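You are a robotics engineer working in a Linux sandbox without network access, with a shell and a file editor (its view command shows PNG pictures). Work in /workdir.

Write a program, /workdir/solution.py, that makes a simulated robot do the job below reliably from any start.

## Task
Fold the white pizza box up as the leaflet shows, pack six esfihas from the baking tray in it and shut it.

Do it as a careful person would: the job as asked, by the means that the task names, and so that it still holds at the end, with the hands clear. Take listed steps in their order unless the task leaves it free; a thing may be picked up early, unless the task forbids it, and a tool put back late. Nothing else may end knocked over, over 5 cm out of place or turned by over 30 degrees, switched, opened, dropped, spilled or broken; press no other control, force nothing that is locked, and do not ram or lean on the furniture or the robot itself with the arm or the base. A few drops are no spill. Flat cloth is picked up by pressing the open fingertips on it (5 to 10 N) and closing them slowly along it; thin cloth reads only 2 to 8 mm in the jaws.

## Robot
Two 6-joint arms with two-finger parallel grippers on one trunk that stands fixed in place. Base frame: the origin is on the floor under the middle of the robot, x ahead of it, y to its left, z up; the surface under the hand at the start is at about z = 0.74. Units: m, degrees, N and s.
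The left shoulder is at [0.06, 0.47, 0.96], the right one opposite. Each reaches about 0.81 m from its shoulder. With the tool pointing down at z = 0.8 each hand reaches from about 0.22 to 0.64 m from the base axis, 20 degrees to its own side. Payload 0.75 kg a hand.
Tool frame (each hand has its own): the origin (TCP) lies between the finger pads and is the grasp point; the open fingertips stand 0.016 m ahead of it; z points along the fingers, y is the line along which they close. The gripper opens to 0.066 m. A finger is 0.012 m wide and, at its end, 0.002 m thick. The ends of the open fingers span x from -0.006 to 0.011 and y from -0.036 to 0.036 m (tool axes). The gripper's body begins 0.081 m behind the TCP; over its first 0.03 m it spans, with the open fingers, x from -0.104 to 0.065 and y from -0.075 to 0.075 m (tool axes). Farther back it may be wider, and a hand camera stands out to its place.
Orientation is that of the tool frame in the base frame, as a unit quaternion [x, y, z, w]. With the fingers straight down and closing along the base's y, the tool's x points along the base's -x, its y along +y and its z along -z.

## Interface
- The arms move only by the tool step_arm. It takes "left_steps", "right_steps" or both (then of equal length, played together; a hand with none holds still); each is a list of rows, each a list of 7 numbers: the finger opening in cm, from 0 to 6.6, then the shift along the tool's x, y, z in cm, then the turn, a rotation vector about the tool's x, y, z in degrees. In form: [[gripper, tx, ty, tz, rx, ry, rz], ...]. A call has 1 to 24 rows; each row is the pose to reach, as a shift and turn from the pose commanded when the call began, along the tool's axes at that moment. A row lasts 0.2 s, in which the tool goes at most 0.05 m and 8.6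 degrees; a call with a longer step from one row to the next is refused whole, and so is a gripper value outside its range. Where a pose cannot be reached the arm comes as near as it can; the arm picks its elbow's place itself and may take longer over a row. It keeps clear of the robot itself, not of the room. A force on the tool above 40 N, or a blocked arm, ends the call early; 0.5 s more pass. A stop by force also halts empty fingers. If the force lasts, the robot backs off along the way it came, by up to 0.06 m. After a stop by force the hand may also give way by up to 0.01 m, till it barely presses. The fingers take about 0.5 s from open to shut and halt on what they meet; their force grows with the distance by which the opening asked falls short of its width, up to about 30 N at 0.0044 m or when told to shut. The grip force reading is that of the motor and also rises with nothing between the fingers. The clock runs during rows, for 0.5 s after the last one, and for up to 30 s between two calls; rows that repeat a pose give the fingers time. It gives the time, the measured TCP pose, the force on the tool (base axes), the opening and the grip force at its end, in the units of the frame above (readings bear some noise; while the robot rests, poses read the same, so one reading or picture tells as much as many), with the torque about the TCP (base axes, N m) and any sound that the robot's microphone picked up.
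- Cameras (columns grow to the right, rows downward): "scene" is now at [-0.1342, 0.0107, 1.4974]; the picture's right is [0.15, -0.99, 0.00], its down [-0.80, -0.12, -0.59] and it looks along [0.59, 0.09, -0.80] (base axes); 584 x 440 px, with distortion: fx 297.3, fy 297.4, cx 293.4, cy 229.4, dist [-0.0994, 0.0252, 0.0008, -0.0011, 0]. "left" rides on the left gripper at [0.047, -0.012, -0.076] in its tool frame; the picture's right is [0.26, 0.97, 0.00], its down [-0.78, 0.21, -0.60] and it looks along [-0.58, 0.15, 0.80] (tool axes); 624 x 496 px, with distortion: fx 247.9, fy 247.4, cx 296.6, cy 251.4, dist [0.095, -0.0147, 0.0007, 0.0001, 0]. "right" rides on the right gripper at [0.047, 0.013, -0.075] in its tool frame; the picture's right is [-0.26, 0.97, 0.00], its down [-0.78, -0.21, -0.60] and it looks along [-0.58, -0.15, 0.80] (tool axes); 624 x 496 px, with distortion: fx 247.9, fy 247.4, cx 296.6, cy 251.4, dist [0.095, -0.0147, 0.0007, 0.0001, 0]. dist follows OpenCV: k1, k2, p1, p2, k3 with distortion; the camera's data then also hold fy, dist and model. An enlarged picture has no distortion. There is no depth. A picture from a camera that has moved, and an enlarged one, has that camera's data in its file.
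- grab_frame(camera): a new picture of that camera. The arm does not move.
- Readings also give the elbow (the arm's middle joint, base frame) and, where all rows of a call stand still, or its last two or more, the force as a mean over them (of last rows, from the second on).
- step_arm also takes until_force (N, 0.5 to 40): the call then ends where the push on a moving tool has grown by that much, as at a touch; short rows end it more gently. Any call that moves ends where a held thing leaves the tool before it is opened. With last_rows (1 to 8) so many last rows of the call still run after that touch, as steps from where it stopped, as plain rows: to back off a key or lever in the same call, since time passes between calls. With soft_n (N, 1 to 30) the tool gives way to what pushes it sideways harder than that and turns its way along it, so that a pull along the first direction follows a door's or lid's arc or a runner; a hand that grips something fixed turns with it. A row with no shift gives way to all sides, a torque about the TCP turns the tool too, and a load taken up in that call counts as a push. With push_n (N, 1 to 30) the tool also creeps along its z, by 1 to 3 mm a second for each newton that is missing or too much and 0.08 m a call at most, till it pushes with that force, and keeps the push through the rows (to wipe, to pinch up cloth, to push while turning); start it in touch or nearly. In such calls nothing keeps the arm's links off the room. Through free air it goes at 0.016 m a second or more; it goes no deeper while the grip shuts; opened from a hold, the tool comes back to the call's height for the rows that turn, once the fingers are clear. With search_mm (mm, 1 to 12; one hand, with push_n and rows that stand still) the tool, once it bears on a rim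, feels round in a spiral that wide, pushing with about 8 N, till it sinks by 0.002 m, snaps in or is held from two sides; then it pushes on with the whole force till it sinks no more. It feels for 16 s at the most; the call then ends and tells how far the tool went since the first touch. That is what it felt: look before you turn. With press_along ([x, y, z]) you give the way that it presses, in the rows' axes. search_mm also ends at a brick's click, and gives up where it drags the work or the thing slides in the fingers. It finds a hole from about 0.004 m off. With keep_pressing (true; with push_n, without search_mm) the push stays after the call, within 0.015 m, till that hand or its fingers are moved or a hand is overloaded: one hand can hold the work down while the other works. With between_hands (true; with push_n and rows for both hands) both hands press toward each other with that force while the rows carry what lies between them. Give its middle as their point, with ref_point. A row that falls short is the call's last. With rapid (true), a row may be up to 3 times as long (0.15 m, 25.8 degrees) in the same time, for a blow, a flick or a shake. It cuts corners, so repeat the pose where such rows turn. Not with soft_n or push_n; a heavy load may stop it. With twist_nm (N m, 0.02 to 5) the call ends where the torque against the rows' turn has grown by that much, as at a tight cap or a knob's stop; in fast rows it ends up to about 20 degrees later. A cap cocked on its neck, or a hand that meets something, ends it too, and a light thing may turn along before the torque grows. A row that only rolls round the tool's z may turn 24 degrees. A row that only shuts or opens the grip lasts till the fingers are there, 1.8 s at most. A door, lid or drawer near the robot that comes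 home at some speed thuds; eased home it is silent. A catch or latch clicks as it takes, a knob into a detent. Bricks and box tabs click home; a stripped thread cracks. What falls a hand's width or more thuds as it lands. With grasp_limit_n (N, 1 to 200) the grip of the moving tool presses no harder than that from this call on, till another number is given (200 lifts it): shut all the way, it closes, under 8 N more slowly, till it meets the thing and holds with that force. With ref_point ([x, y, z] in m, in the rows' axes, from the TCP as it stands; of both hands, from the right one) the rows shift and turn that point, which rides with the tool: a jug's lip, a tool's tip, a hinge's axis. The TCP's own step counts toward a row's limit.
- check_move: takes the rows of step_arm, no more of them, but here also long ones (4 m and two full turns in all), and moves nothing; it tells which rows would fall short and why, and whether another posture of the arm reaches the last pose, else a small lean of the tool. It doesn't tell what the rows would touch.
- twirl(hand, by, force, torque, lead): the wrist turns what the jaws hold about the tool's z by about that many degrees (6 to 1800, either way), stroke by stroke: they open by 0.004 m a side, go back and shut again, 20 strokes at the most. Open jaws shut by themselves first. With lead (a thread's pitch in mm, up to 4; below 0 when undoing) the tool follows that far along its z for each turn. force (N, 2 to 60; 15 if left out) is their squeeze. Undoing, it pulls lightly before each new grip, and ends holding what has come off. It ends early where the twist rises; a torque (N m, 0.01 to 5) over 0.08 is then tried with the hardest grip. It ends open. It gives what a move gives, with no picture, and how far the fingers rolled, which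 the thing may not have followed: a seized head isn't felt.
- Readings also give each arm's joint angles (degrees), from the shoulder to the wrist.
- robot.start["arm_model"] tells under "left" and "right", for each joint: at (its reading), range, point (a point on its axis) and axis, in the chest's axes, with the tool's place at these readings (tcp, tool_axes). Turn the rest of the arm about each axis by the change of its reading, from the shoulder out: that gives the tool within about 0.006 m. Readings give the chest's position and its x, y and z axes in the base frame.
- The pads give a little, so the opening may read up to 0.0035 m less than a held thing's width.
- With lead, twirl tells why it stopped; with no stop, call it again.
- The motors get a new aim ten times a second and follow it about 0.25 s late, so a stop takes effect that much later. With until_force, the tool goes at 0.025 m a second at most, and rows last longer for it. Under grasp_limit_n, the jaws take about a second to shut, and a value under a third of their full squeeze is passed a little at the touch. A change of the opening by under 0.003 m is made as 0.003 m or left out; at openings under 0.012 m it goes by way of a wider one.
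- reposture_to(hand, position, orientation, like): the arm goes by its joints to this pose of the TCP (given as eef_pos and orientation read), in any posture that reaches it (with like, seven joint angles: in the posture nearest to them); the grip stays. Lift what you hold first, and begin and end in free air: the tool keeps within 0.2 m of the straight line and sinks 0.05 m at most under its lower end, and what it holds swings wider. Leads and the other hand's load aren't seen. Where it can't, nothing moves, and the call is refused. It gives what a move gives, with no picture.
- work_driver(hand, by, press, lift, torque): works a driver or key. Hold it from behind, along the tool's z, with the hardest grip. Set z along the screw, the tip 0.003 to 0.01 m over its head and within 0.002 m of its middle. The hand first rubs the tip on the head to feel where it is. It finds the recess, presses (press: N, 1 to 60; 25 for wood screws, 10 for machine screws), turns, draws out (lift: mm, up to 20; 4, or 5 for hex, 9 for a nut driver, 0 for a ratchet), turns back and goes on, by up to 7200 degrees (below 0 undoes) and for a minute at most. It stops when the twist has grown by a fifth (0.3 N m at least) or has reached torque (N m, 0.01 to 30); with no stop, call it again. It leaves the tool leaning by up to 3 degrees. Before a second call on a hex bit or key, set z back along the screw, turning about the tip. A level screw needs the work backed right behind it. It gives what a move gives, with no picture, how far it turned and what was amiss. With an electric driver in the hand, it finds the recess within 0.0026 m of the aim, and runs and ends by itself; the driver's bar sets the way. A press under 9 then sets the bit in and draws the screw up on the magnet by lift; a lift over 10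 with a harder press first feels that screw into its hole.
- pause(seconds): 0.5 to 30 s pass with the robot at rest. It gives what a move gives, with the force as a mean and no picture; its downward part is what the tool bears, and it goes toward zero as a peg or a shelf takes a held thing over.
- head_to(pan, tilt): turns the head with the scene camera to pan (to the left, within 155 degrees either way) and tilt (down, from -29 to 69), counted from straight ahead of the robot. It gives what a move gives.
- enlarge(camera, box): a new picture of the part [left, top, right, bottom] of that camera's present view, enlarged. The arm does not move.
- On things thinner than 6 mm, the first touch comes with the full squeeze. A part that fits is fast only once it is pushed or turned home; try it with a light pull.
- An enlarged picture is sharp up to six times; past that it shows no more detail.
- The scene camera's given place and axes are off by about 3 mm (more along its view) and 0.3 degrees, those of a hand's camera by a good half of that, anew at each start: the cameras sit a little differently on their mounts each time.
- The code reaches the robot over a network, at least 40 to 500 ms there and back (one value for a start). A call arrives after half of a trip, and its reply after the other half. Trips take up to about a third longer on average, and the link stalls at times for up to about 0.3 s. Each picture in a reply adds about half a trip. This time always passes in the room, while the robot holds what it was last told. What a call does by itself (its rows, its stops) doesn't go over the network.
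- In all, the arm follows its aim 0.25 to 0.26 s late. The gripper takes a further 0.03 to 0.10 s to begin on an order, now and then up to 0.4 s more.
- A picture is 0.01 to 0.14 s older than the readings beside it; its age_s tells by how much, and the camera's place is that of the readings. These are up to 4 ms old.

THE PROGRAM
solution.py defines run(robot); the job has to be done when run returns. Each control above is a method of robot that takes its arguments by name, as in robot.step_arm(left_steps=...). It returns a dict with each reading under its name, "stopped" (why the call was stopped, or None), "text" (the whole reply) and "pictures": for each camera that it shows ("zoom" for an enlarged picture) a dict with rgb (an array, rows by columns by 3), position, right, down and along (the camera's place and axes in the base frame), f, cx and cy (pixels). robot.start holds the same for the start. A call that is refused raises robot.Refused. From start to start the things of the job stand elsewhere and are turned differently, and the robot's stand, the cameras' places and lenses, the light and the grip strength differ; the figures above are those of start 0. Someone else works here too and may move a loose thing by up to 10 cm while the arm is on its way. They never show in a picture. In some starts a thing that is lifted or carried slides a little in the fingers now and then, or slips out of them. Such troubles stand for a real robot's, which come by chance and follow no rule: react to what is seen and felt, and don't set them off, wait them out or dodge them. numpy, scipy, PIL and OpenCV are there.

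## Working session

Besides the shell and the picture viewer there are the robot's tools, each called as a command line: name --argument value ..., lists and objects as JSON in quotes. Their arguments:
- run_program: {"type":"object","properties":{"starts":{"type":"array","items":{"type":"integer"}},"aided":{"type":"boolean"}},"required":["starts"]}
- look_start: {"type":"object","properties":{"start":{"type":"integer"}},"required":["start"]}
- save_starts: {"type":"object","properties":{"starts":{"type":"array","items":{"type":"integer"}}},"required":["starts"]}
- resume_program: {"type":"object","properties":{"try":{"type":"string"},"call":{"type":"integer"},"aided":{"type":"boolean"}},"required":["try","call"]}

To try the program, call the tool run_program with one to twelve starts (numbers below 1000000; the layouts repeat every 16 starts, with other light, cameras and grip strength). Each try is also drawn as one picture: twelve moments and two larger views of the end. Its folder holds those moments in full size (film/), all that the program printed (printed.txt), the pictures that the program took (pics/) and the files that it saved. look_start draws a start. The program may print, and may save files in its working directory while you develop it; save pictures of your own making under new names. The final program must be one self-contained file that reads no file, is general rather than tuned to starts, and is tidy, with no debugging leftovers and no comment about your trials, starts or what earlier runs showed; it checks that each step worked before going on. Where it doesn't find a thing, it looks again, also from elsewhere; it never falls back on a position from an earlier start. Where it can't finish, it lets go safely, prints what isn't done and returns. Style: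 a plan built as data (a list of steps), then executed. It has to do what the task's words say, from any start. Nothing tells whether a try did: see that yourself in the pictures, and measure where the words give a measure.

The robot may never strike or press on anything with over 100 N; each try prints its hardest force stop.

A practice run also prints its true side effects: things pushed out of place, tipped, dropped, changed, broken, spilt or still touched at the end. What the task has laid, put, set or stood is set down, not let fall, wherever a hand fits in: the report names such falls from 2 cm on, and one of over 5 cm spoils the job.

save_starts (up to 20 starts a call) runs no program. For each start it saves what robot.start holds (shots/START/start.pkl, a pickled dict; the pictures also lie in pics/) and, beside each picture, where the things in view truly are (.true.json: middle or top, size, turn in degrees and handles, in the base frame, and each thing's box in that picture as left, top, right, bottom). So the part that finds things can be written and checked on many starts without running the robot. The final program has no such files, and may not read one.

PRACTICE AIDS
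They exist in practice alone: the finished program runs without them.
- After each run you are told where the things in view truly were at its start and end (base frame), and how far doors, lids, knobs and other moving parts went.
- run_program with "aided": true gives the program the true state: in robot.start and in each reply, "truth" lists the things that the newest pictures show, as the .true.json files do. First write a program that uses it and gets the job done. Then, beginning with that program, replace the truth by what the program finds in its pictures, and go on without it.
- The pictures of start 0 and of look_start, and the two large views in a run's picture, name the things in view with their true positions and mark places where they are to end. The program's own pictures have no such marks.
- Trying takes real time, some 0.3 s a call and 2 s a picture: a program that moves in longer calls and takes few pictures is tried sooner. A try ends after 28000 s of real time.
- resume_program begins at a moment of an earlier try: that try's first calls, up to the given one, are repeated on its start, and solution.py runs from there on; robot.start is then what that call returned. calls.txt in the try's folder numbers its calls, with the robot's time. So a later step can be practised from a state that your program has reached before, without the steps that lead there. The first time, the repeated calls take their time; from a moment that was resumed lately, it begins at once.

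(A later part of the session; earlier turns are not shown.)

```bash
cd /workdir; for s in 6 13 15 5; do echo == $s; awk '/STEP raise_wall/{f=1} f{print} /STEP roll_strip/{n++} n==2{exit}' runs/085_start$s/log.txt | cut -c1-190 | head -42; done
```

```text
== 6
STEP raise_wall call 531
 hover fw 0 -106 -1 +1 534 pic 95 t 997 place 349 421 0 d 2.0 -0.8 -0.8  BAD wt 3/8
   535 slide_in l @ -2 -190 57 e -2 -1 2 F 3 -6 -3 g 30.0 0N  box 347 422 1  
   536 settle l @ 0 -188 54 e 1 1 -1 F 0 -1 3 g 30.0 0N  box 347 422 1  
   537 settle l @ -1 -188 54 e -0 1 -1 F -3 6 2 g 30.0 0N  box 347 422 1  
   538 settle l @ -1 -190 55 e -0 -1 -0 F 1 -1 -4 g 30.0 0N  box 347 422 1  
   539 slide_in l @ -1 -138 9 e -1 -1 1 F 2 -7 6 g 17.2 0N  box 347 422 1  
   540 raise_wall l @ -1 -130 19 e -1 -0 -1 F 2 -5 -2 g 2.3 21N fw=39 wt=6 box 347 423 1  
   541 raise_wall l @ -1 -106 30 e -1 -1 1 F 3 -4 4 g 3.3 22N fw=94 nfe=110 iw=6 ns=77 ffe=108 fs=76 box 349 426 0  
   542 raise_wall l @ 1 -122 26 e -1 -1 -0 F -4 3 3 g 2.0 21N fw=61 nfe=81 wt=5 ffe=80 box 348 423 0  
   543 raise_wall l @ 1 -122 26 e -0 -1 -0 F -1 2 1 g 16.2 0N fw=50 nfe=76 ffe=76 box 348 423 0  
   544 raise_wall l @ 1 -161 93 e -1 0 1 F 0 2 -3 g 16.2 0N fw=47 ffe=74 box 348 423 0  
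 LOOK 550 pic 97 t 1024 place 347 422 0 d -0.1 -0.9 0.2 fw=47 
STEP roll_strip call 550
 hover fw 0 -106 -1 +1 553 pic 98 t 1030 place 349 422 0 d 1.1 -0.8 0.2  
   554 roll_strip l @ 0 -152 53 e -1 -1 0 F -0 -2 2 g 17.5 0N  box 348 423 0  
   555 roll_strip l @ -1 -152 53 e -1 -1 -0 F 1 -2 0 g 2.0 21N  box 349 423 0  
   556 roll_strip l @ 0 -100 53 e -1 0 -1 F -5 -1 10 g 2.0 21N fw=69 nfe=88 wt=64 iw=25 ffe=89 box 350 424 -1  
   557 roll_strip l @ 1 -85 53 e 1 -5 2 F -6 2 16 g 30.4 0N nfe=90 wt=78 iw=22 ns=84 ffe=91 fs=84 box 351 425 -1  
   558 roll_strip l @ 1 -95 48 e 0 1 -1 F -4 4 12 g 1.3 0N fw=74 nfe=88 wt=86 iw=20 ns=88 ffe=88 fs=88 box 350 427 -1  
   559 roll_strip l @ 2 -112 57 e 0 3 -2 F -2 2 2 g 43.9 0N wt=89 ns=89 fs=89 box 350 427 -1  
   560 roll_strip l @ 2 -115 40 e 0 1 -2 F -3 4 8 g 44.6 1N iw=18 box 350 427 -1  
   561 clamp_strip l @ 1 -108 46 e 1 -11 18 F -3 1 4 g 28.1 0N wt=83 iw=29 box 351 424 -1  ['stopped in row 8 (left hand): the force on the tool passed its limit at 45 N (the readings are fr
again: stopped in row 8 (left hand): the force on the tool passed its limit at 45 N (the readings are from after the stop); the commanded pose is now the measured one
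   562 fingers l @ 1 -110 46 e 0 -0 0 F -4 2 4 g 39.9 0N fw=76 iw=27 box 351 426 -1  
   563 let_go l @ -2 -126 104 e 3 -2 3 F 0 -1 -4 g 40.3 0N fw=47 nfe=80 wt=51 iw=17 ns=83 ffe=80 fs=83 box 354 438 0  
 LOOK 571 pic 101 t 1067 place 354 436 -0 d -0.0 -1.2 -0.6 fw=49 BAD ffe 73/80 iw 8/17 ns 78/83
STEP roll_strip call 571
== 13
STEP raise_wall call 492
 hover fw 0 -106 -1 +1 495 pic 88 t 834 place 360 417 1 d 2.2 0.5 0.0  BAD wt -1/4
   496 slide_in l @ 2 -187 63 e -0 -2 4 F 4 -6 -2 g 29.9 0N  box 357 416 1  
   497 settle l @ 3 -184 59 e 0 1 -0 F -0 -1 2 g 29.9 0N  box 357 416 1  
   498 settle l @ 2 -184 60 e -0 1 0 F -5 6 1 g 29.9 0N  box 357 416 1  
   499 settle l @ 3 -187 61 e 0 -2 1 F 2 -3 -4 g 29.9 0N  box 357 416 1  
   500 slide_in l @ 3 -132 13 e 1 0 0 F 1 -2 2 g 17.6 0N  box 357 416 1  
   501 raise_wall l @ 5 -126 18 e 1 -0 -2 F 5 -6 -4 g 1.8 30N fw=42 box 356 415 1  
   502 raise_wall l @ 3 -104 27 e -1 3 -2 F 5 -2 -0 g 2.5 32N ns=74 nfe=129 fw=98 fs=74 ffe=128 box 357 423 -0  
   503 raise_wall l @ 5 -119 26 e -2 -0 -0 F -4 5 3 g 1.8 31N nfe=79 fw=62 ffe=79 box 352 416 1  
   504 raise_wall l @ 5 -120 27 e -1 2 0 F -5 3 2 g 15.8 0N nfe=77 fw=52 ffe=75 box 353 418 1  
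   505 raise_wall l @ 5 -159 92 e -2 2 0 F -2 1 -4 g 15.8 0N fw=48 ffe=73 box 352 419 1  
 LOOK 511 pic 90 t 859 place 354 418 1 d 1.6 -1.0 0.3 fw=47 
STEP roll_strip call 511
 hover fw 0 -106 -1 +1 514 pic 91 t 866 place 355 419 1 d 2.7 -0.1 0.3  
   515 roll_strip l @ 4 -152 52 e 1 -1 -1 F 1 -1 2 g 18.4 0N  box 352 419 1  
   516 roll_strip l @ 4 -152 52 e 0 -0 -1 F 5 -6 -1 g 1.8 33N wt=3 box 352 419 1  
   517 roll_strip l @ 4 -102 58 e -1 -4 3 F -4 -1 13 g 1.8 33N nfe=84 fw=76 wt=19 iw=58 ffe=84 box 351 419 1  
   518 roll_strip l @ 3 -98 56 e -1 -1 1 F -3 0 15 g 1.8 33N fw=79 iw=63 box 352 419 1  
   519 roll_strip l @ 4 -85 59 e 1 -8 8 F -8 1 25 g 29.9 0N iw=69 box 352 419 1  
   520 roll_strip l @ 5 -91 58 e 1 1 9 F -13 9 34 g 19.1 33N fw=74 iw=75 fs=75 box 352 419 1 2 
   521 roll_strip l @ 1 -101 56 e -2 0 -4 F -0 -1 -2 g 43.9 1N ns=76 nfe=78 fw=54 wt=12 iw=60 fs=76 ffe=78 box 354 411 -0  
   522 roll_strip l @ 1 -130 36 e -3 -1 -5 F -5 4 2 g 43.6 0N fw=36 wt=7 iw=43 ffe=72 box 354 437 -0  
   523 clamp_strip l @ 1 -130 24 e -3 1 -4 F 5 -4 -5 g 28.1 0N fw=41 box 353 455 -0  
   524 clamp_strip l @ -0 -125 13 e -2 5 9 F -3 1 7 g 22.0 7N fw=50 wt=10 ffe=75 box 353 454 1  ['stopped in row 9 (left hand): the force on the tool passed its limit at 40 N (the readings a
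again: stopped in row 9 (left hand): the force on the tool passed its limit at 40 N (the readings are from after the stop); the commanded pose is now the measured one
   525 fingers l @ 0 -119 14 e 1 -1 0 F -2 2 3 g 33.8 0N wt=8 fs=74 box 354 447 1  
   526 let_go l @ 1 -124 72 e 2 -4 3 F -1 0 -4 g 33.8 0N fw=48 ffe=74 box 355 448 1  
 LOOK 534 pic 94 t 905 place 356 437 1 d 1.0 -11.0 0.1 fw=67 BAD ns 71/76 iw 10/43 fw 67/48
STEP roll_strip call 534
== 15
STEP raise_wall call 468
 hover fw 0 -106 -1 +1 471 pic 84 t 791 place 348 422 0 d 1.2 0.8 -0.1  
   472 slide_in l @ 1 -184 60 e 0 1 1 F 6 -6 -4 g 30.1 0N  box 347 421 1  
   473 settle l @ 1 -185 59 e 0 1 0 F 1 -1 2 g 30.1 0N  box 347 421 1  
   474 slide_in l @ 1 -132 12 e 0 1 0 F 1 -1 2 g 18.2 0N  box 347 421 1  
   475 raise_wall l @ 1 -128 18 e 0 -1 -2 F 4 -6 -4 g 2.0 30N fw=42 box 347 421 1  
   476 raise_wall l @ 1 -105 27 e -2 2 -2 F 4 -2 -0 g 2.3 32N nfe=127 ns=74 fw=98 ffe=127 fs=74 box 348 428 -1  
   477 raise_wall l @ 3 -120 26 e -1 -1 -0 F -4 4 2 g 2.0 31N nfe=79 fw=62 ffe=79 box 346 421 -0  
   478 raise_wall l @ 1 -121 26 e -0 -0 -1 F -4 2 1 g 15.8 0N nfe=76 fw=52 ffe=75 box 347 423 1  
   479 raise_wall l @ 0 -160 93 e -1 -0 1 F 0 1 -4 g 15.8 0N fw=48 box 347 423 1  
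 LOOK 485 pic 86 t 815 place 346 422 0 d -0.8 -1.1 -0.0 fw=47 
STEP roll_strip call 485
 hover fw 0 -106 -1 +1 488 pic 87 t 821 place 348 423 1 d 0.5 0.3 0.1  
   489 roll_strip l @ 0 -151 53 e -1 1 1 F 0 -1 2 g 18.2 0N  box 347 423 1  
   490 roll_strip l @ 1 -152 53 e 0 1 1 F -4 4 2 g 1.8 33N  box 347 424 1  
   491 roll_strip l @ 2 -104 59 e -0 -6 4 F -5 -2 13 g 1.8 33N nfe=84 fw=74 wt=18 iw=56 ffe=84 box 347 424 -0  
   492 roll_strip l @ 2 -100 56 e -0 -1 1 F -3 -2 13 g 1.8 33N nfe=85 fw=78 iw=65 ffe=85 box 347 424 -0  
   493 roll_strip l @ 3 -86 58 e 1 -7 7 F -10 2 27 g 29.3 0N iw=72 box 347 424 -0  
   494 roll_strip l @ 3 -86 58 e 1 7 9 F -14 13 35 g 15.5 33N ns=75 wt=15 iw=78 fs=75 box 348 424 -0 1 
   495 roll_strip l @ -2 -97 56 e -1 2 -4 F -0 0 -2 g 44.5 0N nfe=80 ns=77 fw=58 wt=10 iw=63 ffe=80 fs=77 box 350 411 -0  
   496 roll_strip l @ -1 -129 37 e -2 -1 -4 F -3 3 2 g 44.3 0N nfe=76 fw=36 wt=6 iw=47 ffe=71 box 349 440 -0  
   497 clamp_strip l @ -3 -132 24 e -3 2 -4 F 6 -3 -5 g 27.7 0N fw=40 box 349 462 -0  
   498 clamp_strip l @ -1 -133 11 e -2 1 7 F -8 5 37 g 28.6 23N fw=32 wt=14 box 349 462 -0  
   499 clamp_strip l @ -2 -133 14 e -2 3 8 F -6 4 25 g 30.4 10N fw=37 wt=12 box 350 462 -0  
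   500 clamp_strip l @ -2 -133 16 e 2 4 9 F -14 12 34 g 27.4 31N fw=38 wt=17 iw=51 box 352 459 1  
   501 clamp_strip l @ -0 -133 16 e 4 7 9 F -11 13 32 g 26.3 28N  box 352 457 1  
   502 clamp_strip l @ -1 -133 18 e 4 -8 6 F 4 -8 11 g 26.1 13N fw=41 wt=11 box 353 457 1  
   503 clamp_strip l @ -1 -133 17 e 4 -8 8 F -1 -6 32 g 25.9 12N wt=12 box 353 457 1  
   504 clamp_strip l @ -1 -133 17 e 5 -8 9 F -2 -4 35 g 26.3 7N  box 353 457 1  
   505 clamp_strip l @ -1 -133 17 e 4 -8 9 F -1 -4 35 g 26.3 7N  box 353 457 1  
   506 fingers l @ -1 -133 17 e 5 -8 9 F -3 -4 36 g 25.9 19N fw=40 wt=14 box 353 457 1  
   507 fingers l @ -7 -128 7 e -1 -1 -1 F 2 -2 12 g 40.0 0N fw=42 wt=6 iw=47 box 353 459 1  
   508 clamp_strip l @ -6 -126 87 e 0 1 -1 F -0 0 -4 g 40.0 0N  box 353 459 1  
 LOOK 514 pic 89 t 872 place 352 443 1 d -1.3 -15.9 0.4 fw=59 wt=2 iw=32 BAD iw 32/47 fw 59/42
STEP roll_strip call 514
== 5
STEP raise_wall call 440
 hover fw 0 -106 -1 +1 443 pic 78 t 775 place 379 440 0 d 3.4 2.1 -0.9  
   444 slide_in l @ 0 -185 65 e -0 -1 6 F 4 -5 -2 g 30.0 0N  box 375 438 1  
   445 settle l @ 2 -183 59 e 1 0 -0 F -0 -1 2 g 30.0 0N  box 375 438 1  
   446 settle l @ 0 -183 60 e -0 1 1 F -4 6 2 g 30.0 0N  box 375 438 1  
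   447 settle l @ 0 -184 60 e -0 -0 1 F 1 -0 -4 g 30.0 0N  box 375 438 1  
   448 slide_in l @ 2 -130 13 e 0 2 1 F 1 -2 2 g 18.0 0N  box 375 438 1  
   449 raise_wall l @ 1 -125 18 e 1 -2 -2 F 4 -6 -5 g 2.0 29N fw=42 box 376 436 1  
   450 raise_wall l @ 3 -103 27 e -1 3 -2 F 5 -2 -0 g 2.5 31N nfe=124 fw=96 ns=75 ffe=119 fs=74 box 377 446 -1  
   451 raise_wall l @ 3 -117 23 e -2 -1 -3 F -5 4 2 g 2.0 29N nfe=80 fw=62 ffe=79 box 373 436 0  
   452 raise_wall l @ 2 -118 26 e 0 -1 -0 F -1 -1 -4 g 16.0 0N nfe=76 fw=51 ffe=74 box 375 438 1 1 
   453 raise_wall l @ 0 -157 94 e -1 0 1 F -0 0 -5 g 16.0 0N fw=47 box 375 438 1  
 LOOK 459 pic 80 t 800 place 376 439 0 d 0.8 1.0 -0.7 fw=47 
STEP roll_strip call 459
 hover fw 0 -106 -1 +1 462 pic 81 t 806 place 378 439 0 d 2.7 1.5 -0.6  
   463 roll_strip l @ 1 -150 52 e -0 1 -1 F 1 -2 2 g 17.7 0N  box 375 438 1  
   464 roll_strip l @ 1 -150 51 e -0 1 -1 F 5 -4 0 g 1.8 33N  box 375 438 1  
   465 roll_strip l @ 2 -102 58 e 0 -6 4 F -6 -1 11 g 1.8 33N nfe=85 wt=18 iw=53 fw=76 ffe=85 box 376 438 0  
   466 roll_strip l @ 2 -98 55 e 0 -2 1 F -4 -1 13 g 1.8 33N iw=62 fw=80 box 376 438 0  
   467 roll_strip l @ 3 -83 57 e 1 -6 7 F -9 2 23 g 30.0 0N iw=71 ffe=87 box 376 438 0  
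   468 roll_strip l @ 3 -73 55 e 4 7 6 F -8 10 25 g 0.8 0N nfe=93 wt=11 iw=83 fw=84 ffe=93 fs=76 box 380 427 0  
   469 roll_strip l @ 2 -97 56 e -3 -1 -4 F -1 -0 -3 g 44.2 1N nfe=82 wt=9 iw=58 fw=59 ns=80 ffe=82 fs=80 box 375 425 -1  
   470 roll_strip l @ 3 -123 35 e -3 -1 -6 F -5 3 2 g 44.2 0N nfe=76 wt=7 iw=47 fw=42 ffe=75 box 375 450 -1  
   471 clamp_strip l @ 2 -128 25 e -3 2 -3 F 6 -2 -4 g 28.3 0N fw=43 box 375 474 -1  
   472 clamp_strip l @ 2 -116 8 e -0 5 4 F 5 -2 0 g 22.5 0N nfe=80 iw=45 fw=58 ns=77 ffe=79 fs=75 box 374 466 1 1 ['stopped in row 9 (left hand): the force on the tool passed its limit at 47
again: stopped in row 9 (left hand): the force on the tool passed its limit at 47 N (the readings are from after the stop); the commanded pose is now the measured one
   473 fingers l @ -0 -117 8 e -2 0 0 F 2 -2 -4 g 34.5 0N nfe=77 fw=51 ffe=76 box 374 467 1  
   474 let_go l @ 2 -121 71 e 2 -3 8 F -1 0 -4 g 34.5 0N fw=48 ffe=74 box 374 468 1  
 LOOK 482 pic 84 t 847 place 376 469 1 d 1.3 1.4 -0.3 fw=47 BAD iw 6/45 wt 41/7
STEP roll_strip call 482
```

```bash
cd /workdir; grep -n "def " dev/piv.py | tail -22 | cut -c1-100; cat dev/e24.py | head -30 | cut -c1-250; ls dev
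```

```text
165:def tuck(b):
172:def over(b,r=18,top=160):
174:    def ang(t): t1=a[0]+(t-a[2])*0.25; return t1,t1+(t-t1)*0.6,t
180:def tuck(b):
186:def tuck(b):
193:def tuck(b):
201:def over(b,r=22,top=162):
209:def tuck(b):
215:def homeA(b):
220:def over(b,r=22,top=162,mid=126):
228:def tuck(b):
234:def homeA(b):
239:def over(b,r=20,top=162,mid=138):
248:def tuck(b):
254:def homeA(b):
259:def tuck(b):
266:def homeA(b):
270:def tuck(b):
277:def homeA(b):
281:def homeA(b):
288:def pressA(b):
293:def homeA(b):
def wingD(b): pass
def check1(b):
    lidlook(b); b.sync(); b.L.show('start')
    for su,n in((1,'right'),(-1,'left')):
        if angle(b,n+' lid wing',0)<35 and not b.last.get('mock'): wing1(b,su)
        if angle(b,n+' lid wing',0)<85 and not b.last.get('mock'): wing2(b,su)
def flapA(b):
    rise(b.L); do(b,lambda b:(lidlook(b),tab(b,Fold(b,0,350.5,(0,1)),hover(b,385),top=26))); lidlook(b)
def moveP(b): rise(b.L); refresh(b); shift(b,0.33,0.09,-8); print('\n'*3)
def closeB(b):
    L=b.L; A=b.R; A.raw=lambda *a:planar(A,*a); A.margin=lambda *a:9; rise(L); b.sync(); b.look(0,200,20,40); a0=angle(b,'back wall',8)-3; V=b.B[:,1]
    def rep(t): b.look(0,110,40,25); a=angle(b,'back wall',-1); b.look(0,-80,60,30); L.show('%s bw=%.0f'%(t,a)); print(b.loc(A.pose()[0]).round(),b.last['right_force'])
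    P=b.W(0,-96,49); R=tilted(P,0,42); A.go(P+UP*0.06,R); A.fingers(0); A.touch(P,2); A.move(P,force=V-UP*10); rep('hold')
    way=lambda o:[lidpose(b,a0,0,235,14,50,o),lidpose(b,a0,0,192,14,50,o)]+[lidpose(b,a,0,185,np.interp(a,[10,36],[12,3]),50,o) for a in np.linspace(a0+8,90,8)]+[lidpose(b,90,a,np.interp(a,[0,60],[180,130]),3,np.interp(a,[0,90],[50,30]),o) for a in(1
    o=L.choose(lambda o:[w[:2] for w in way(o)],move=False); W=way(o)
    L.go(W[0][0]+UP*0.1,W[0][1],0.05); L.path(W[:17],step=0.015); rep('swept')
    A.move(P,tilted(P,0,29),force=V*2-UP*12); rep('upright')
    for w in W[17:]: L.path([w],step=0.006,force=-UP*2); rep('down')
    A.path([(P+UP*0.015-V*0.01,A.goal[1]),(P+UP*0.04-V*0.12,A.goal[1])],step=0.03); rep('away')
    L.path([lidpose(b,90,92,130,2,30,o)],force=-UP*9); rep('press')
    P=L.goal[0]; L.move(P+UP*0.1); rep('off'); b.r.pause(seconds=30); rep('later')
def run(robot): play(robot,[wingD,check1,flapA,moveP,closeB])
an2.py
an3.py
cal0.py
ctl.py
e1.py
e10.py
e11.py
e12.py
e13.py
e14.py
e15.py
e16.py
e17.py
e18.py
e19.py
e2.py
e20.py
e21.py
e22.py
e23.py
e24.py
e3.py
e4.py
e5.py
e6.py
e7.py
e8.py
e9.py
fit0.py
kin.py
last.sh
lib0.py
lid.py
map1.py
mk.sh
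mock.py
piv.py
tips.py
tips2.py
top.py
util.py
```

```bash
cd /workdir; sed -n 172,179p dev/piv.py | cut -c1-330; sed -n 259,300p dev/piv.py | cut -c1-330; for r in 045 053 057 058; do echo == $r; grep -v "^MARK\|^$" runs/$r*/printed.txt | sed -E 's/ M [-0-9. ]+ g/ g/; s/ \/ [-0-9 ]+F/ F/; s/(rbe|lbe)=[0-9]+ //g' | cut -c1-140 | tail -16; done
```

```text
def over(b,r=18,top=160):
    L=b.L; f=front(b); P,a=strip(b,(48,8,8)); L.path([chain(f,a,r,g=14,gc=14)]); L.path([chain(f,a,r)])
    def ang(t): t1=a[0]+(t-a[2])*0.25; return t1,t1+(t-t1)*0.6,t
    L.path([chain(f,ang(t),r) for t in np.linspace(a[2]+8,top,13)],turn=8,force=(0,0,-5)); L.show('over'); l=top-90
    x,z=f.tip(L,1); print(x,z); F=(0,0,-8); x1=x-6; z1=49
    L.path([f.at(x,z-1,l,8,1),f.at(x-2,z-2,l-8,18,1),f.at(x-4,z1,l-22,28,1),f.at(x1,z1,30,30,1),f.at(x1,z1,-6,30,1)],force=F,step=0.004,turn=7); L.show('upright'); print(f.tip(L,1)); b.look(0,-100,20,60)
    L.path([f.at(x1,z1,-6,2,1)],force=F,step=0.002); L.path([f.at(x1-2,z1,28,2,-1)],force=F); L.show('closed'); L.path([f.at(x1-2,z1,28,g,-1) for g in range(8,50,6)],force=F); L.show('swapped'); print(f.tip(L,-1))
    L.path([f.at(x1-2,z1,-20,44,-1)],force=F); L.show('behind'); b.look(0,-100,20,60); L.x1=x1-2
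def tuck(b):
    L=b.L; f=front(b); F=(0,0,-6); x=f.tip(L,-1)[0]
    L.path([f.at(x,46,-20,14-x,-1),f.at(-21,38,-12,28,-1),f.at(-25,28,0,28,-1)],force=F,step=0.004); L.show('half'); f=front(b)
    L.path([f.at(-26,16,0,29,-1),f.at(-26,4.5,0,29,-1)],force=(0,0,-4),step=0.004); L.show('low')
    L.path([f.at(-26,4.5,12,36,-1)],force=(0,0,-1)); L.show('leant')
    L.path([f.at(-17,6.4,12,26,-1)],step=0.002); L.show('riding')
    L.path([f.at(-8,8.3,12,17,-1,8)],step=0.002); L.show('shut'); b.look(0,-100,20,60)
def homeA(b):
    L=b.L
    for g in(14,17,20,24): L.fingers(g/1000); L.show('open')
    L.fingers(0.04); L.move(L.goal[0]+[0,0,0.08]); L.show('off'); b.look(0,-100,20,60)
def tuck(b):
    L=b.L; f=front(b); F=(0,0,-6); x=f.tip(L,-1)[0]
    L.path([f.at(x,46,-20,14-x,-1),f.at(-21,38,-12,28,-1),f.at(-25,28,0,28,-1)],force=F,step=0.004); L.show('half'); f=front(b)
    L.path([f.at(-26,16,0,29,-1),f.at(-26,7,0,28,-1),f.at(-24,4,0,25,-1,22)],force=(0,0,-5),step=0.004); L.show('low')
    L.path([f.at(-24,4,8,30.5,-1,27)],force=(0,0,-4),turn=2); L.show('leant')
    L.path([f.at(-17,5,8,23,-1,18)],step=0.002); L.show('riding')
    L.path([f.at(-8,6.2,8,15.3,-1,5)],step=0.002); L.show('shut'); b.look(0,-100,20,60)
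def homeA(b):
    L=b.L
    for g in(12,16,20): L.fingers(g/1000); L.show('open')
    L.fingers(0.04); L.move(L.goal[0]+[0,0,0.08]); L.show('off'); b.look(0,-100,20,60)
def homeA(b):
    L=b.L; f=front(b); L.fingers(0); L.show('tight'); x,z=f.tip(L,-1); print(x,z)
    L.path([f.at(x,z-2,8,12,-1,0)],force=(0,0,-5)); L.show('down'); x,z=f.tip(L,-1); print(x,z)
    L.path([f.at(x,z-1.5,16,17,-1,0)],force=(0,0,-6),turn=3); L.show('lean')
    L.path([f.at(x+1,z-3,24,22,-1,0)],force=(0,0,-6),turn=3); L.show('lean'); b.look(0,-100,20,60)
    for g in(26,32): L.fingers(g/1000); L.show('open')
    L.fingers(0.04); L.move(L.goal[0]+[0,0,0.08]); L.show('off'); b.look(0,-100,20,60)
def pressA(b):
    L=b.L; b.sync(); P=b.W(0,-99,49); sg=L.choose(lambda o:[(P,frame(-UP,b.B[:,0]*o))]); R=frame(-UP,b.B[:,0]*sg)
    L.go(P+UP*0.04,R,0.04); L.move(P+UP*0.008); L.settle()
    for F,z in((3,2),(6,3),(10,4),(15,5)): L.move(P-UP*z/1000,force=(0,0,-F)); L.show('press %d'%F)
    L.move(P+UP*0.05); L.show('off'); b.look(0,-100,20,60); L.show('off')
def homeA(b):
    L=b.L; f=front(b); x,z=f.tip(L,-1); print(x,z)
    for dz,F,S in((4,6,14),(6,10,14),(7,10,8),(7,10,5)):
        L.path([f.at(x,z-dz,8,10,-1,0)],force=(0,0,-F),grasp_limit_n=S); L.show('down'); print(np.round(f.tip(L,-1),1),[b.angles().get(k) for k in('front wall','wall top','inner wall')])
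    b.look(0,-100,20,60); L.send([L.qc],[0.02],grasp_limit_n=200); L.show('open')
    L.fingers(0.04); L.move(L.goal[0]+[0,0,0.08]); L.show('off'); b.look(0,-100,20,60)
== 045
over l @ -2 -95 51 e -2 1 -4 F -5 1 7 g 2.0 20.8N iw=28 wt=64 fw=66 rfe=85 lfe=84 rs=77 ls=78 box 319 362 742 -9.0  
-10.85137680992322 52.24476305821446
upright l @ 2 -78 54 e 2 -3 3 F -1 3 14 g 29.4 0.0N iw=24 wt=71 fw=72 rfe=93 lfe=93 rs=81 ls=81 box 319 362 741 -9.0  
(np.float64(-14.17470693019992), np.float64(52.16355351087243))
closed l @ -2 -84 46 e -1 5 -4 F 1 1 7 g 2.3 0.1N iw=25 wt=88 fw=68 lfe=88 rs=90 ls=90 box 316 356 742 -10.0  
swapped l @ -0 -102 56 e 1 5 -3 F 0 3 -1 g 44.2 0.0N iw=24 wt=87 fw=70 lfe=88 rs=90 ls=90 box 317 355 742 -10.0  
(np.float64(-24.431115556843338), np.float64(45.69627838862944))
behind l @ -2 -106 38 e -2 2 -3 F -4 5 6 g 44.6 0.6N iw=21 wt=87 fw=72 lfe=88 rs=89 ls=89 box 314 354 741 -10.0  
half l @ -2 -98 28 e -2 -1 0 F 2 -3 6 g 25.7 3.3N wt=92 iw=44 fw=89 lfe=91 rs=89 ls=89 box 315 357 741 -10.0  
shut l @ -1 -100 23 e -0 3 5 F -8 11 27 g 17.8 19.1N wt=97 iw=59 fw=89 lfe=90 rs=90 ls=90 box 315 359 741 -10.0  
['stopped in row 3 (left hand): the force on the tool passed its limit at 44 N (the readings are from after the stop); the commanded pose is
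STOP l @ -1 -100 22 e -1 3 11 F -1 0 -0 g 18.2 19.5N wt=97 iw=60 fw=89 lfe=90 rs=90 ls=90 box 314 360 742 -10.0  
== 053
half l @ -1 -95 30 e -1 0 2 F 0 -2 5 g 29.0 5.9N wt=80 iw=54 fw=85 rs=89 ls=89 box 313 356 741 -11.0  
['stopped in row 9 (left hand): the held thing left the tool; the commanded pose is now the measured one']
low l @ -1 -95 7 e -2 -0 3 F -8 7 17 g 19.1 14.4N iw=83 fw=88 wt=82 rs=89 ls=89 box 313 360 741 -11.0  
leant l @ 2 -98 7 e 2 -1 1 F 4 -3 0 g 27.4 7.7N iw=77 fw=89 wt=78 rs=88 ls=88 box 314 354 743 -11.0 1 
riding l @ 4 -103 9 e 3 -3 3 F -2 4 2 g 19.1 4.0N iw=91 fw=90 wt=76 rs=88 ls=88 box 315 352 744 -11.0 1 
shut l @ 4 -109 10 e 4 -4 3 F -2 3 3 g 9.2 14.6N fw=90 iw=110 wt=70 rs=88 ls=88 box 316 351 745 -11.0 1 
open l @ 5 -110 11 e 4 -4 3 F -2 2 1 g 12.5 0.1N iw=108 fw=90 wt=70 rs=88 ls=88 box 316 349 743 -11.0 1 
open l @ 4 -110 11 e 3 -5 3 F -2 2 1 g 16.2 1.3N iw=102 fw=89 wt=71 rs=88 ls=88 box 315 348 742 -11.0  
open l @ 5 -111 11 e 4 -5 3 F -2 3 2 g 18.8 2.6N iw=98 fw=89 wt=72 rs=88 ls=88 box 316 346 742 -11.0  
off l @ 2 -108 89 e 1 -2 2 F -0 -1 -4 g 39.6 0.1N iw=61 wt=50 fw=50 rs=83 ls=84 box 317 361 742 -11.0  
== 057
-6.340137332111286 9.552318950571404
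down l @ 2 -106 7 e 1 -1 1 F -4 4 3 g 9.2 13.6N fw=91 iw=110 wt=70 rs=88 ls=88 box 316 350 743 -11.0 1 
[-5.4  6.1] [90.6, 70.3, 109.7]
down l @ 0 -105 5 e 0 -0 0 F 0 2 10 g 9.6 14.0N fw=91 iw=109 wt=71 rs=88 ls=88 box 316 350 741 -11.0  
[-5.9  3.9] [90.6, 70.8, 109.3]
down l @ -0 -105 5 e -0 -0 1 F -4 2 10 g 9.9 8.8N fw=91 iw=109 wt=71 rs=88 ls=88 box 316 350 741 -11.0  
[-6.2  3.8] [90.6, 71.3, 108.8]
down l @ 0 -105 4 e 0 -0 1 F -4 4 8 g 9.9 4.3N fw=90 iw=108 wt=72 rs=88 ls=88 box 316 350 741 -11.0  
[-6.2  3.7] [90.5, 71.9, 108.3]
open l @ 1 -107 5 e 1 -2 2 F -4 2 9 g 19.8 0.1N fw=90 iw=107 wt=73 rs=88 ls=88 box 317 353 741 -11.0  
off l @ 3 -106 85 e 3 -1 2 F 0 0 -5 g 39.9 0.0N wt=73 iw=106 fw=90 rs=88 ls=88 box 319 357 741 -11.0  
== 058
choose 15 0 0
press 3 l @ -2 -98 47 e -1 1 0 F 1 2 12 g 39.9 0.4N wt=79 iw=100 fw=89 lfe=90 ls=88 rs=88 box 319 357 742 -11.0  
['heard: click, click']
press 6 l @ -2 -98 47 e -1 1 1 F -5 6 15 g 39.6 0.0N wt=81 iw=98 fw=89 lfe=90 ls=89 rs=89 box 319 357 742 -11.0  
press 10 l @ -1 -98 47 e -1 1 2 F -6 7 23 g 39.6 0.1N wt=81 iw=98 fw=89 lfe=90 ls=89 rs=89 box 319 357 742 -11.0  
press 15 l @ -1 -98 46 e -1 1 2 F -7 7 26 g 39.6 0.0N wt=85 iw=94 fw=89 lfe=90 ls=89 rs=89 box 319 357 742 -11.0  
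off l @ -1 -100 99 e -1 -1 -0 F 0 1 -3 g 39.9 0.0N wt=87 iw=92 fw=89 lfe=90 ls=89 rs=89 box 319 357 742 -11.0  
off l @ -1 -100 99 e -1 -1 -0 F 0 1 -3 g 39.9 0.0N wt=87 iw=92 fw=89 lfe=90 ls=89 rs=89 box 319 357 742 -11.0  
```

```bash
cd /workdir; wc -l src/*.py; ls
```

```text
   80 src/a_base.py
  159 src/b_model.py
  245 src/c_vision.py
    1 src/cfg.py
  313 src/d_arm.py
   73 src/e_room.py
  151 src/f_cell.py
  376 src/g_fold.py
   72 src/h_move.py
   29 src/mock.py
   76 src/p_plan.py
   15 src/t0.py
    5 src/t1.py
    2 src/t2.py
   31 src/t3.py
   24 src/t4.py
   26 src/t5.py
   12 src/t6.py
   30 src/t7.py
   20 src/x_cal.py
   16 src/x_probe.py
  111 src/z_debug.py
 1867 total
dev
over
pics
runs
shots
solution.py
src
start0
state
state2
```

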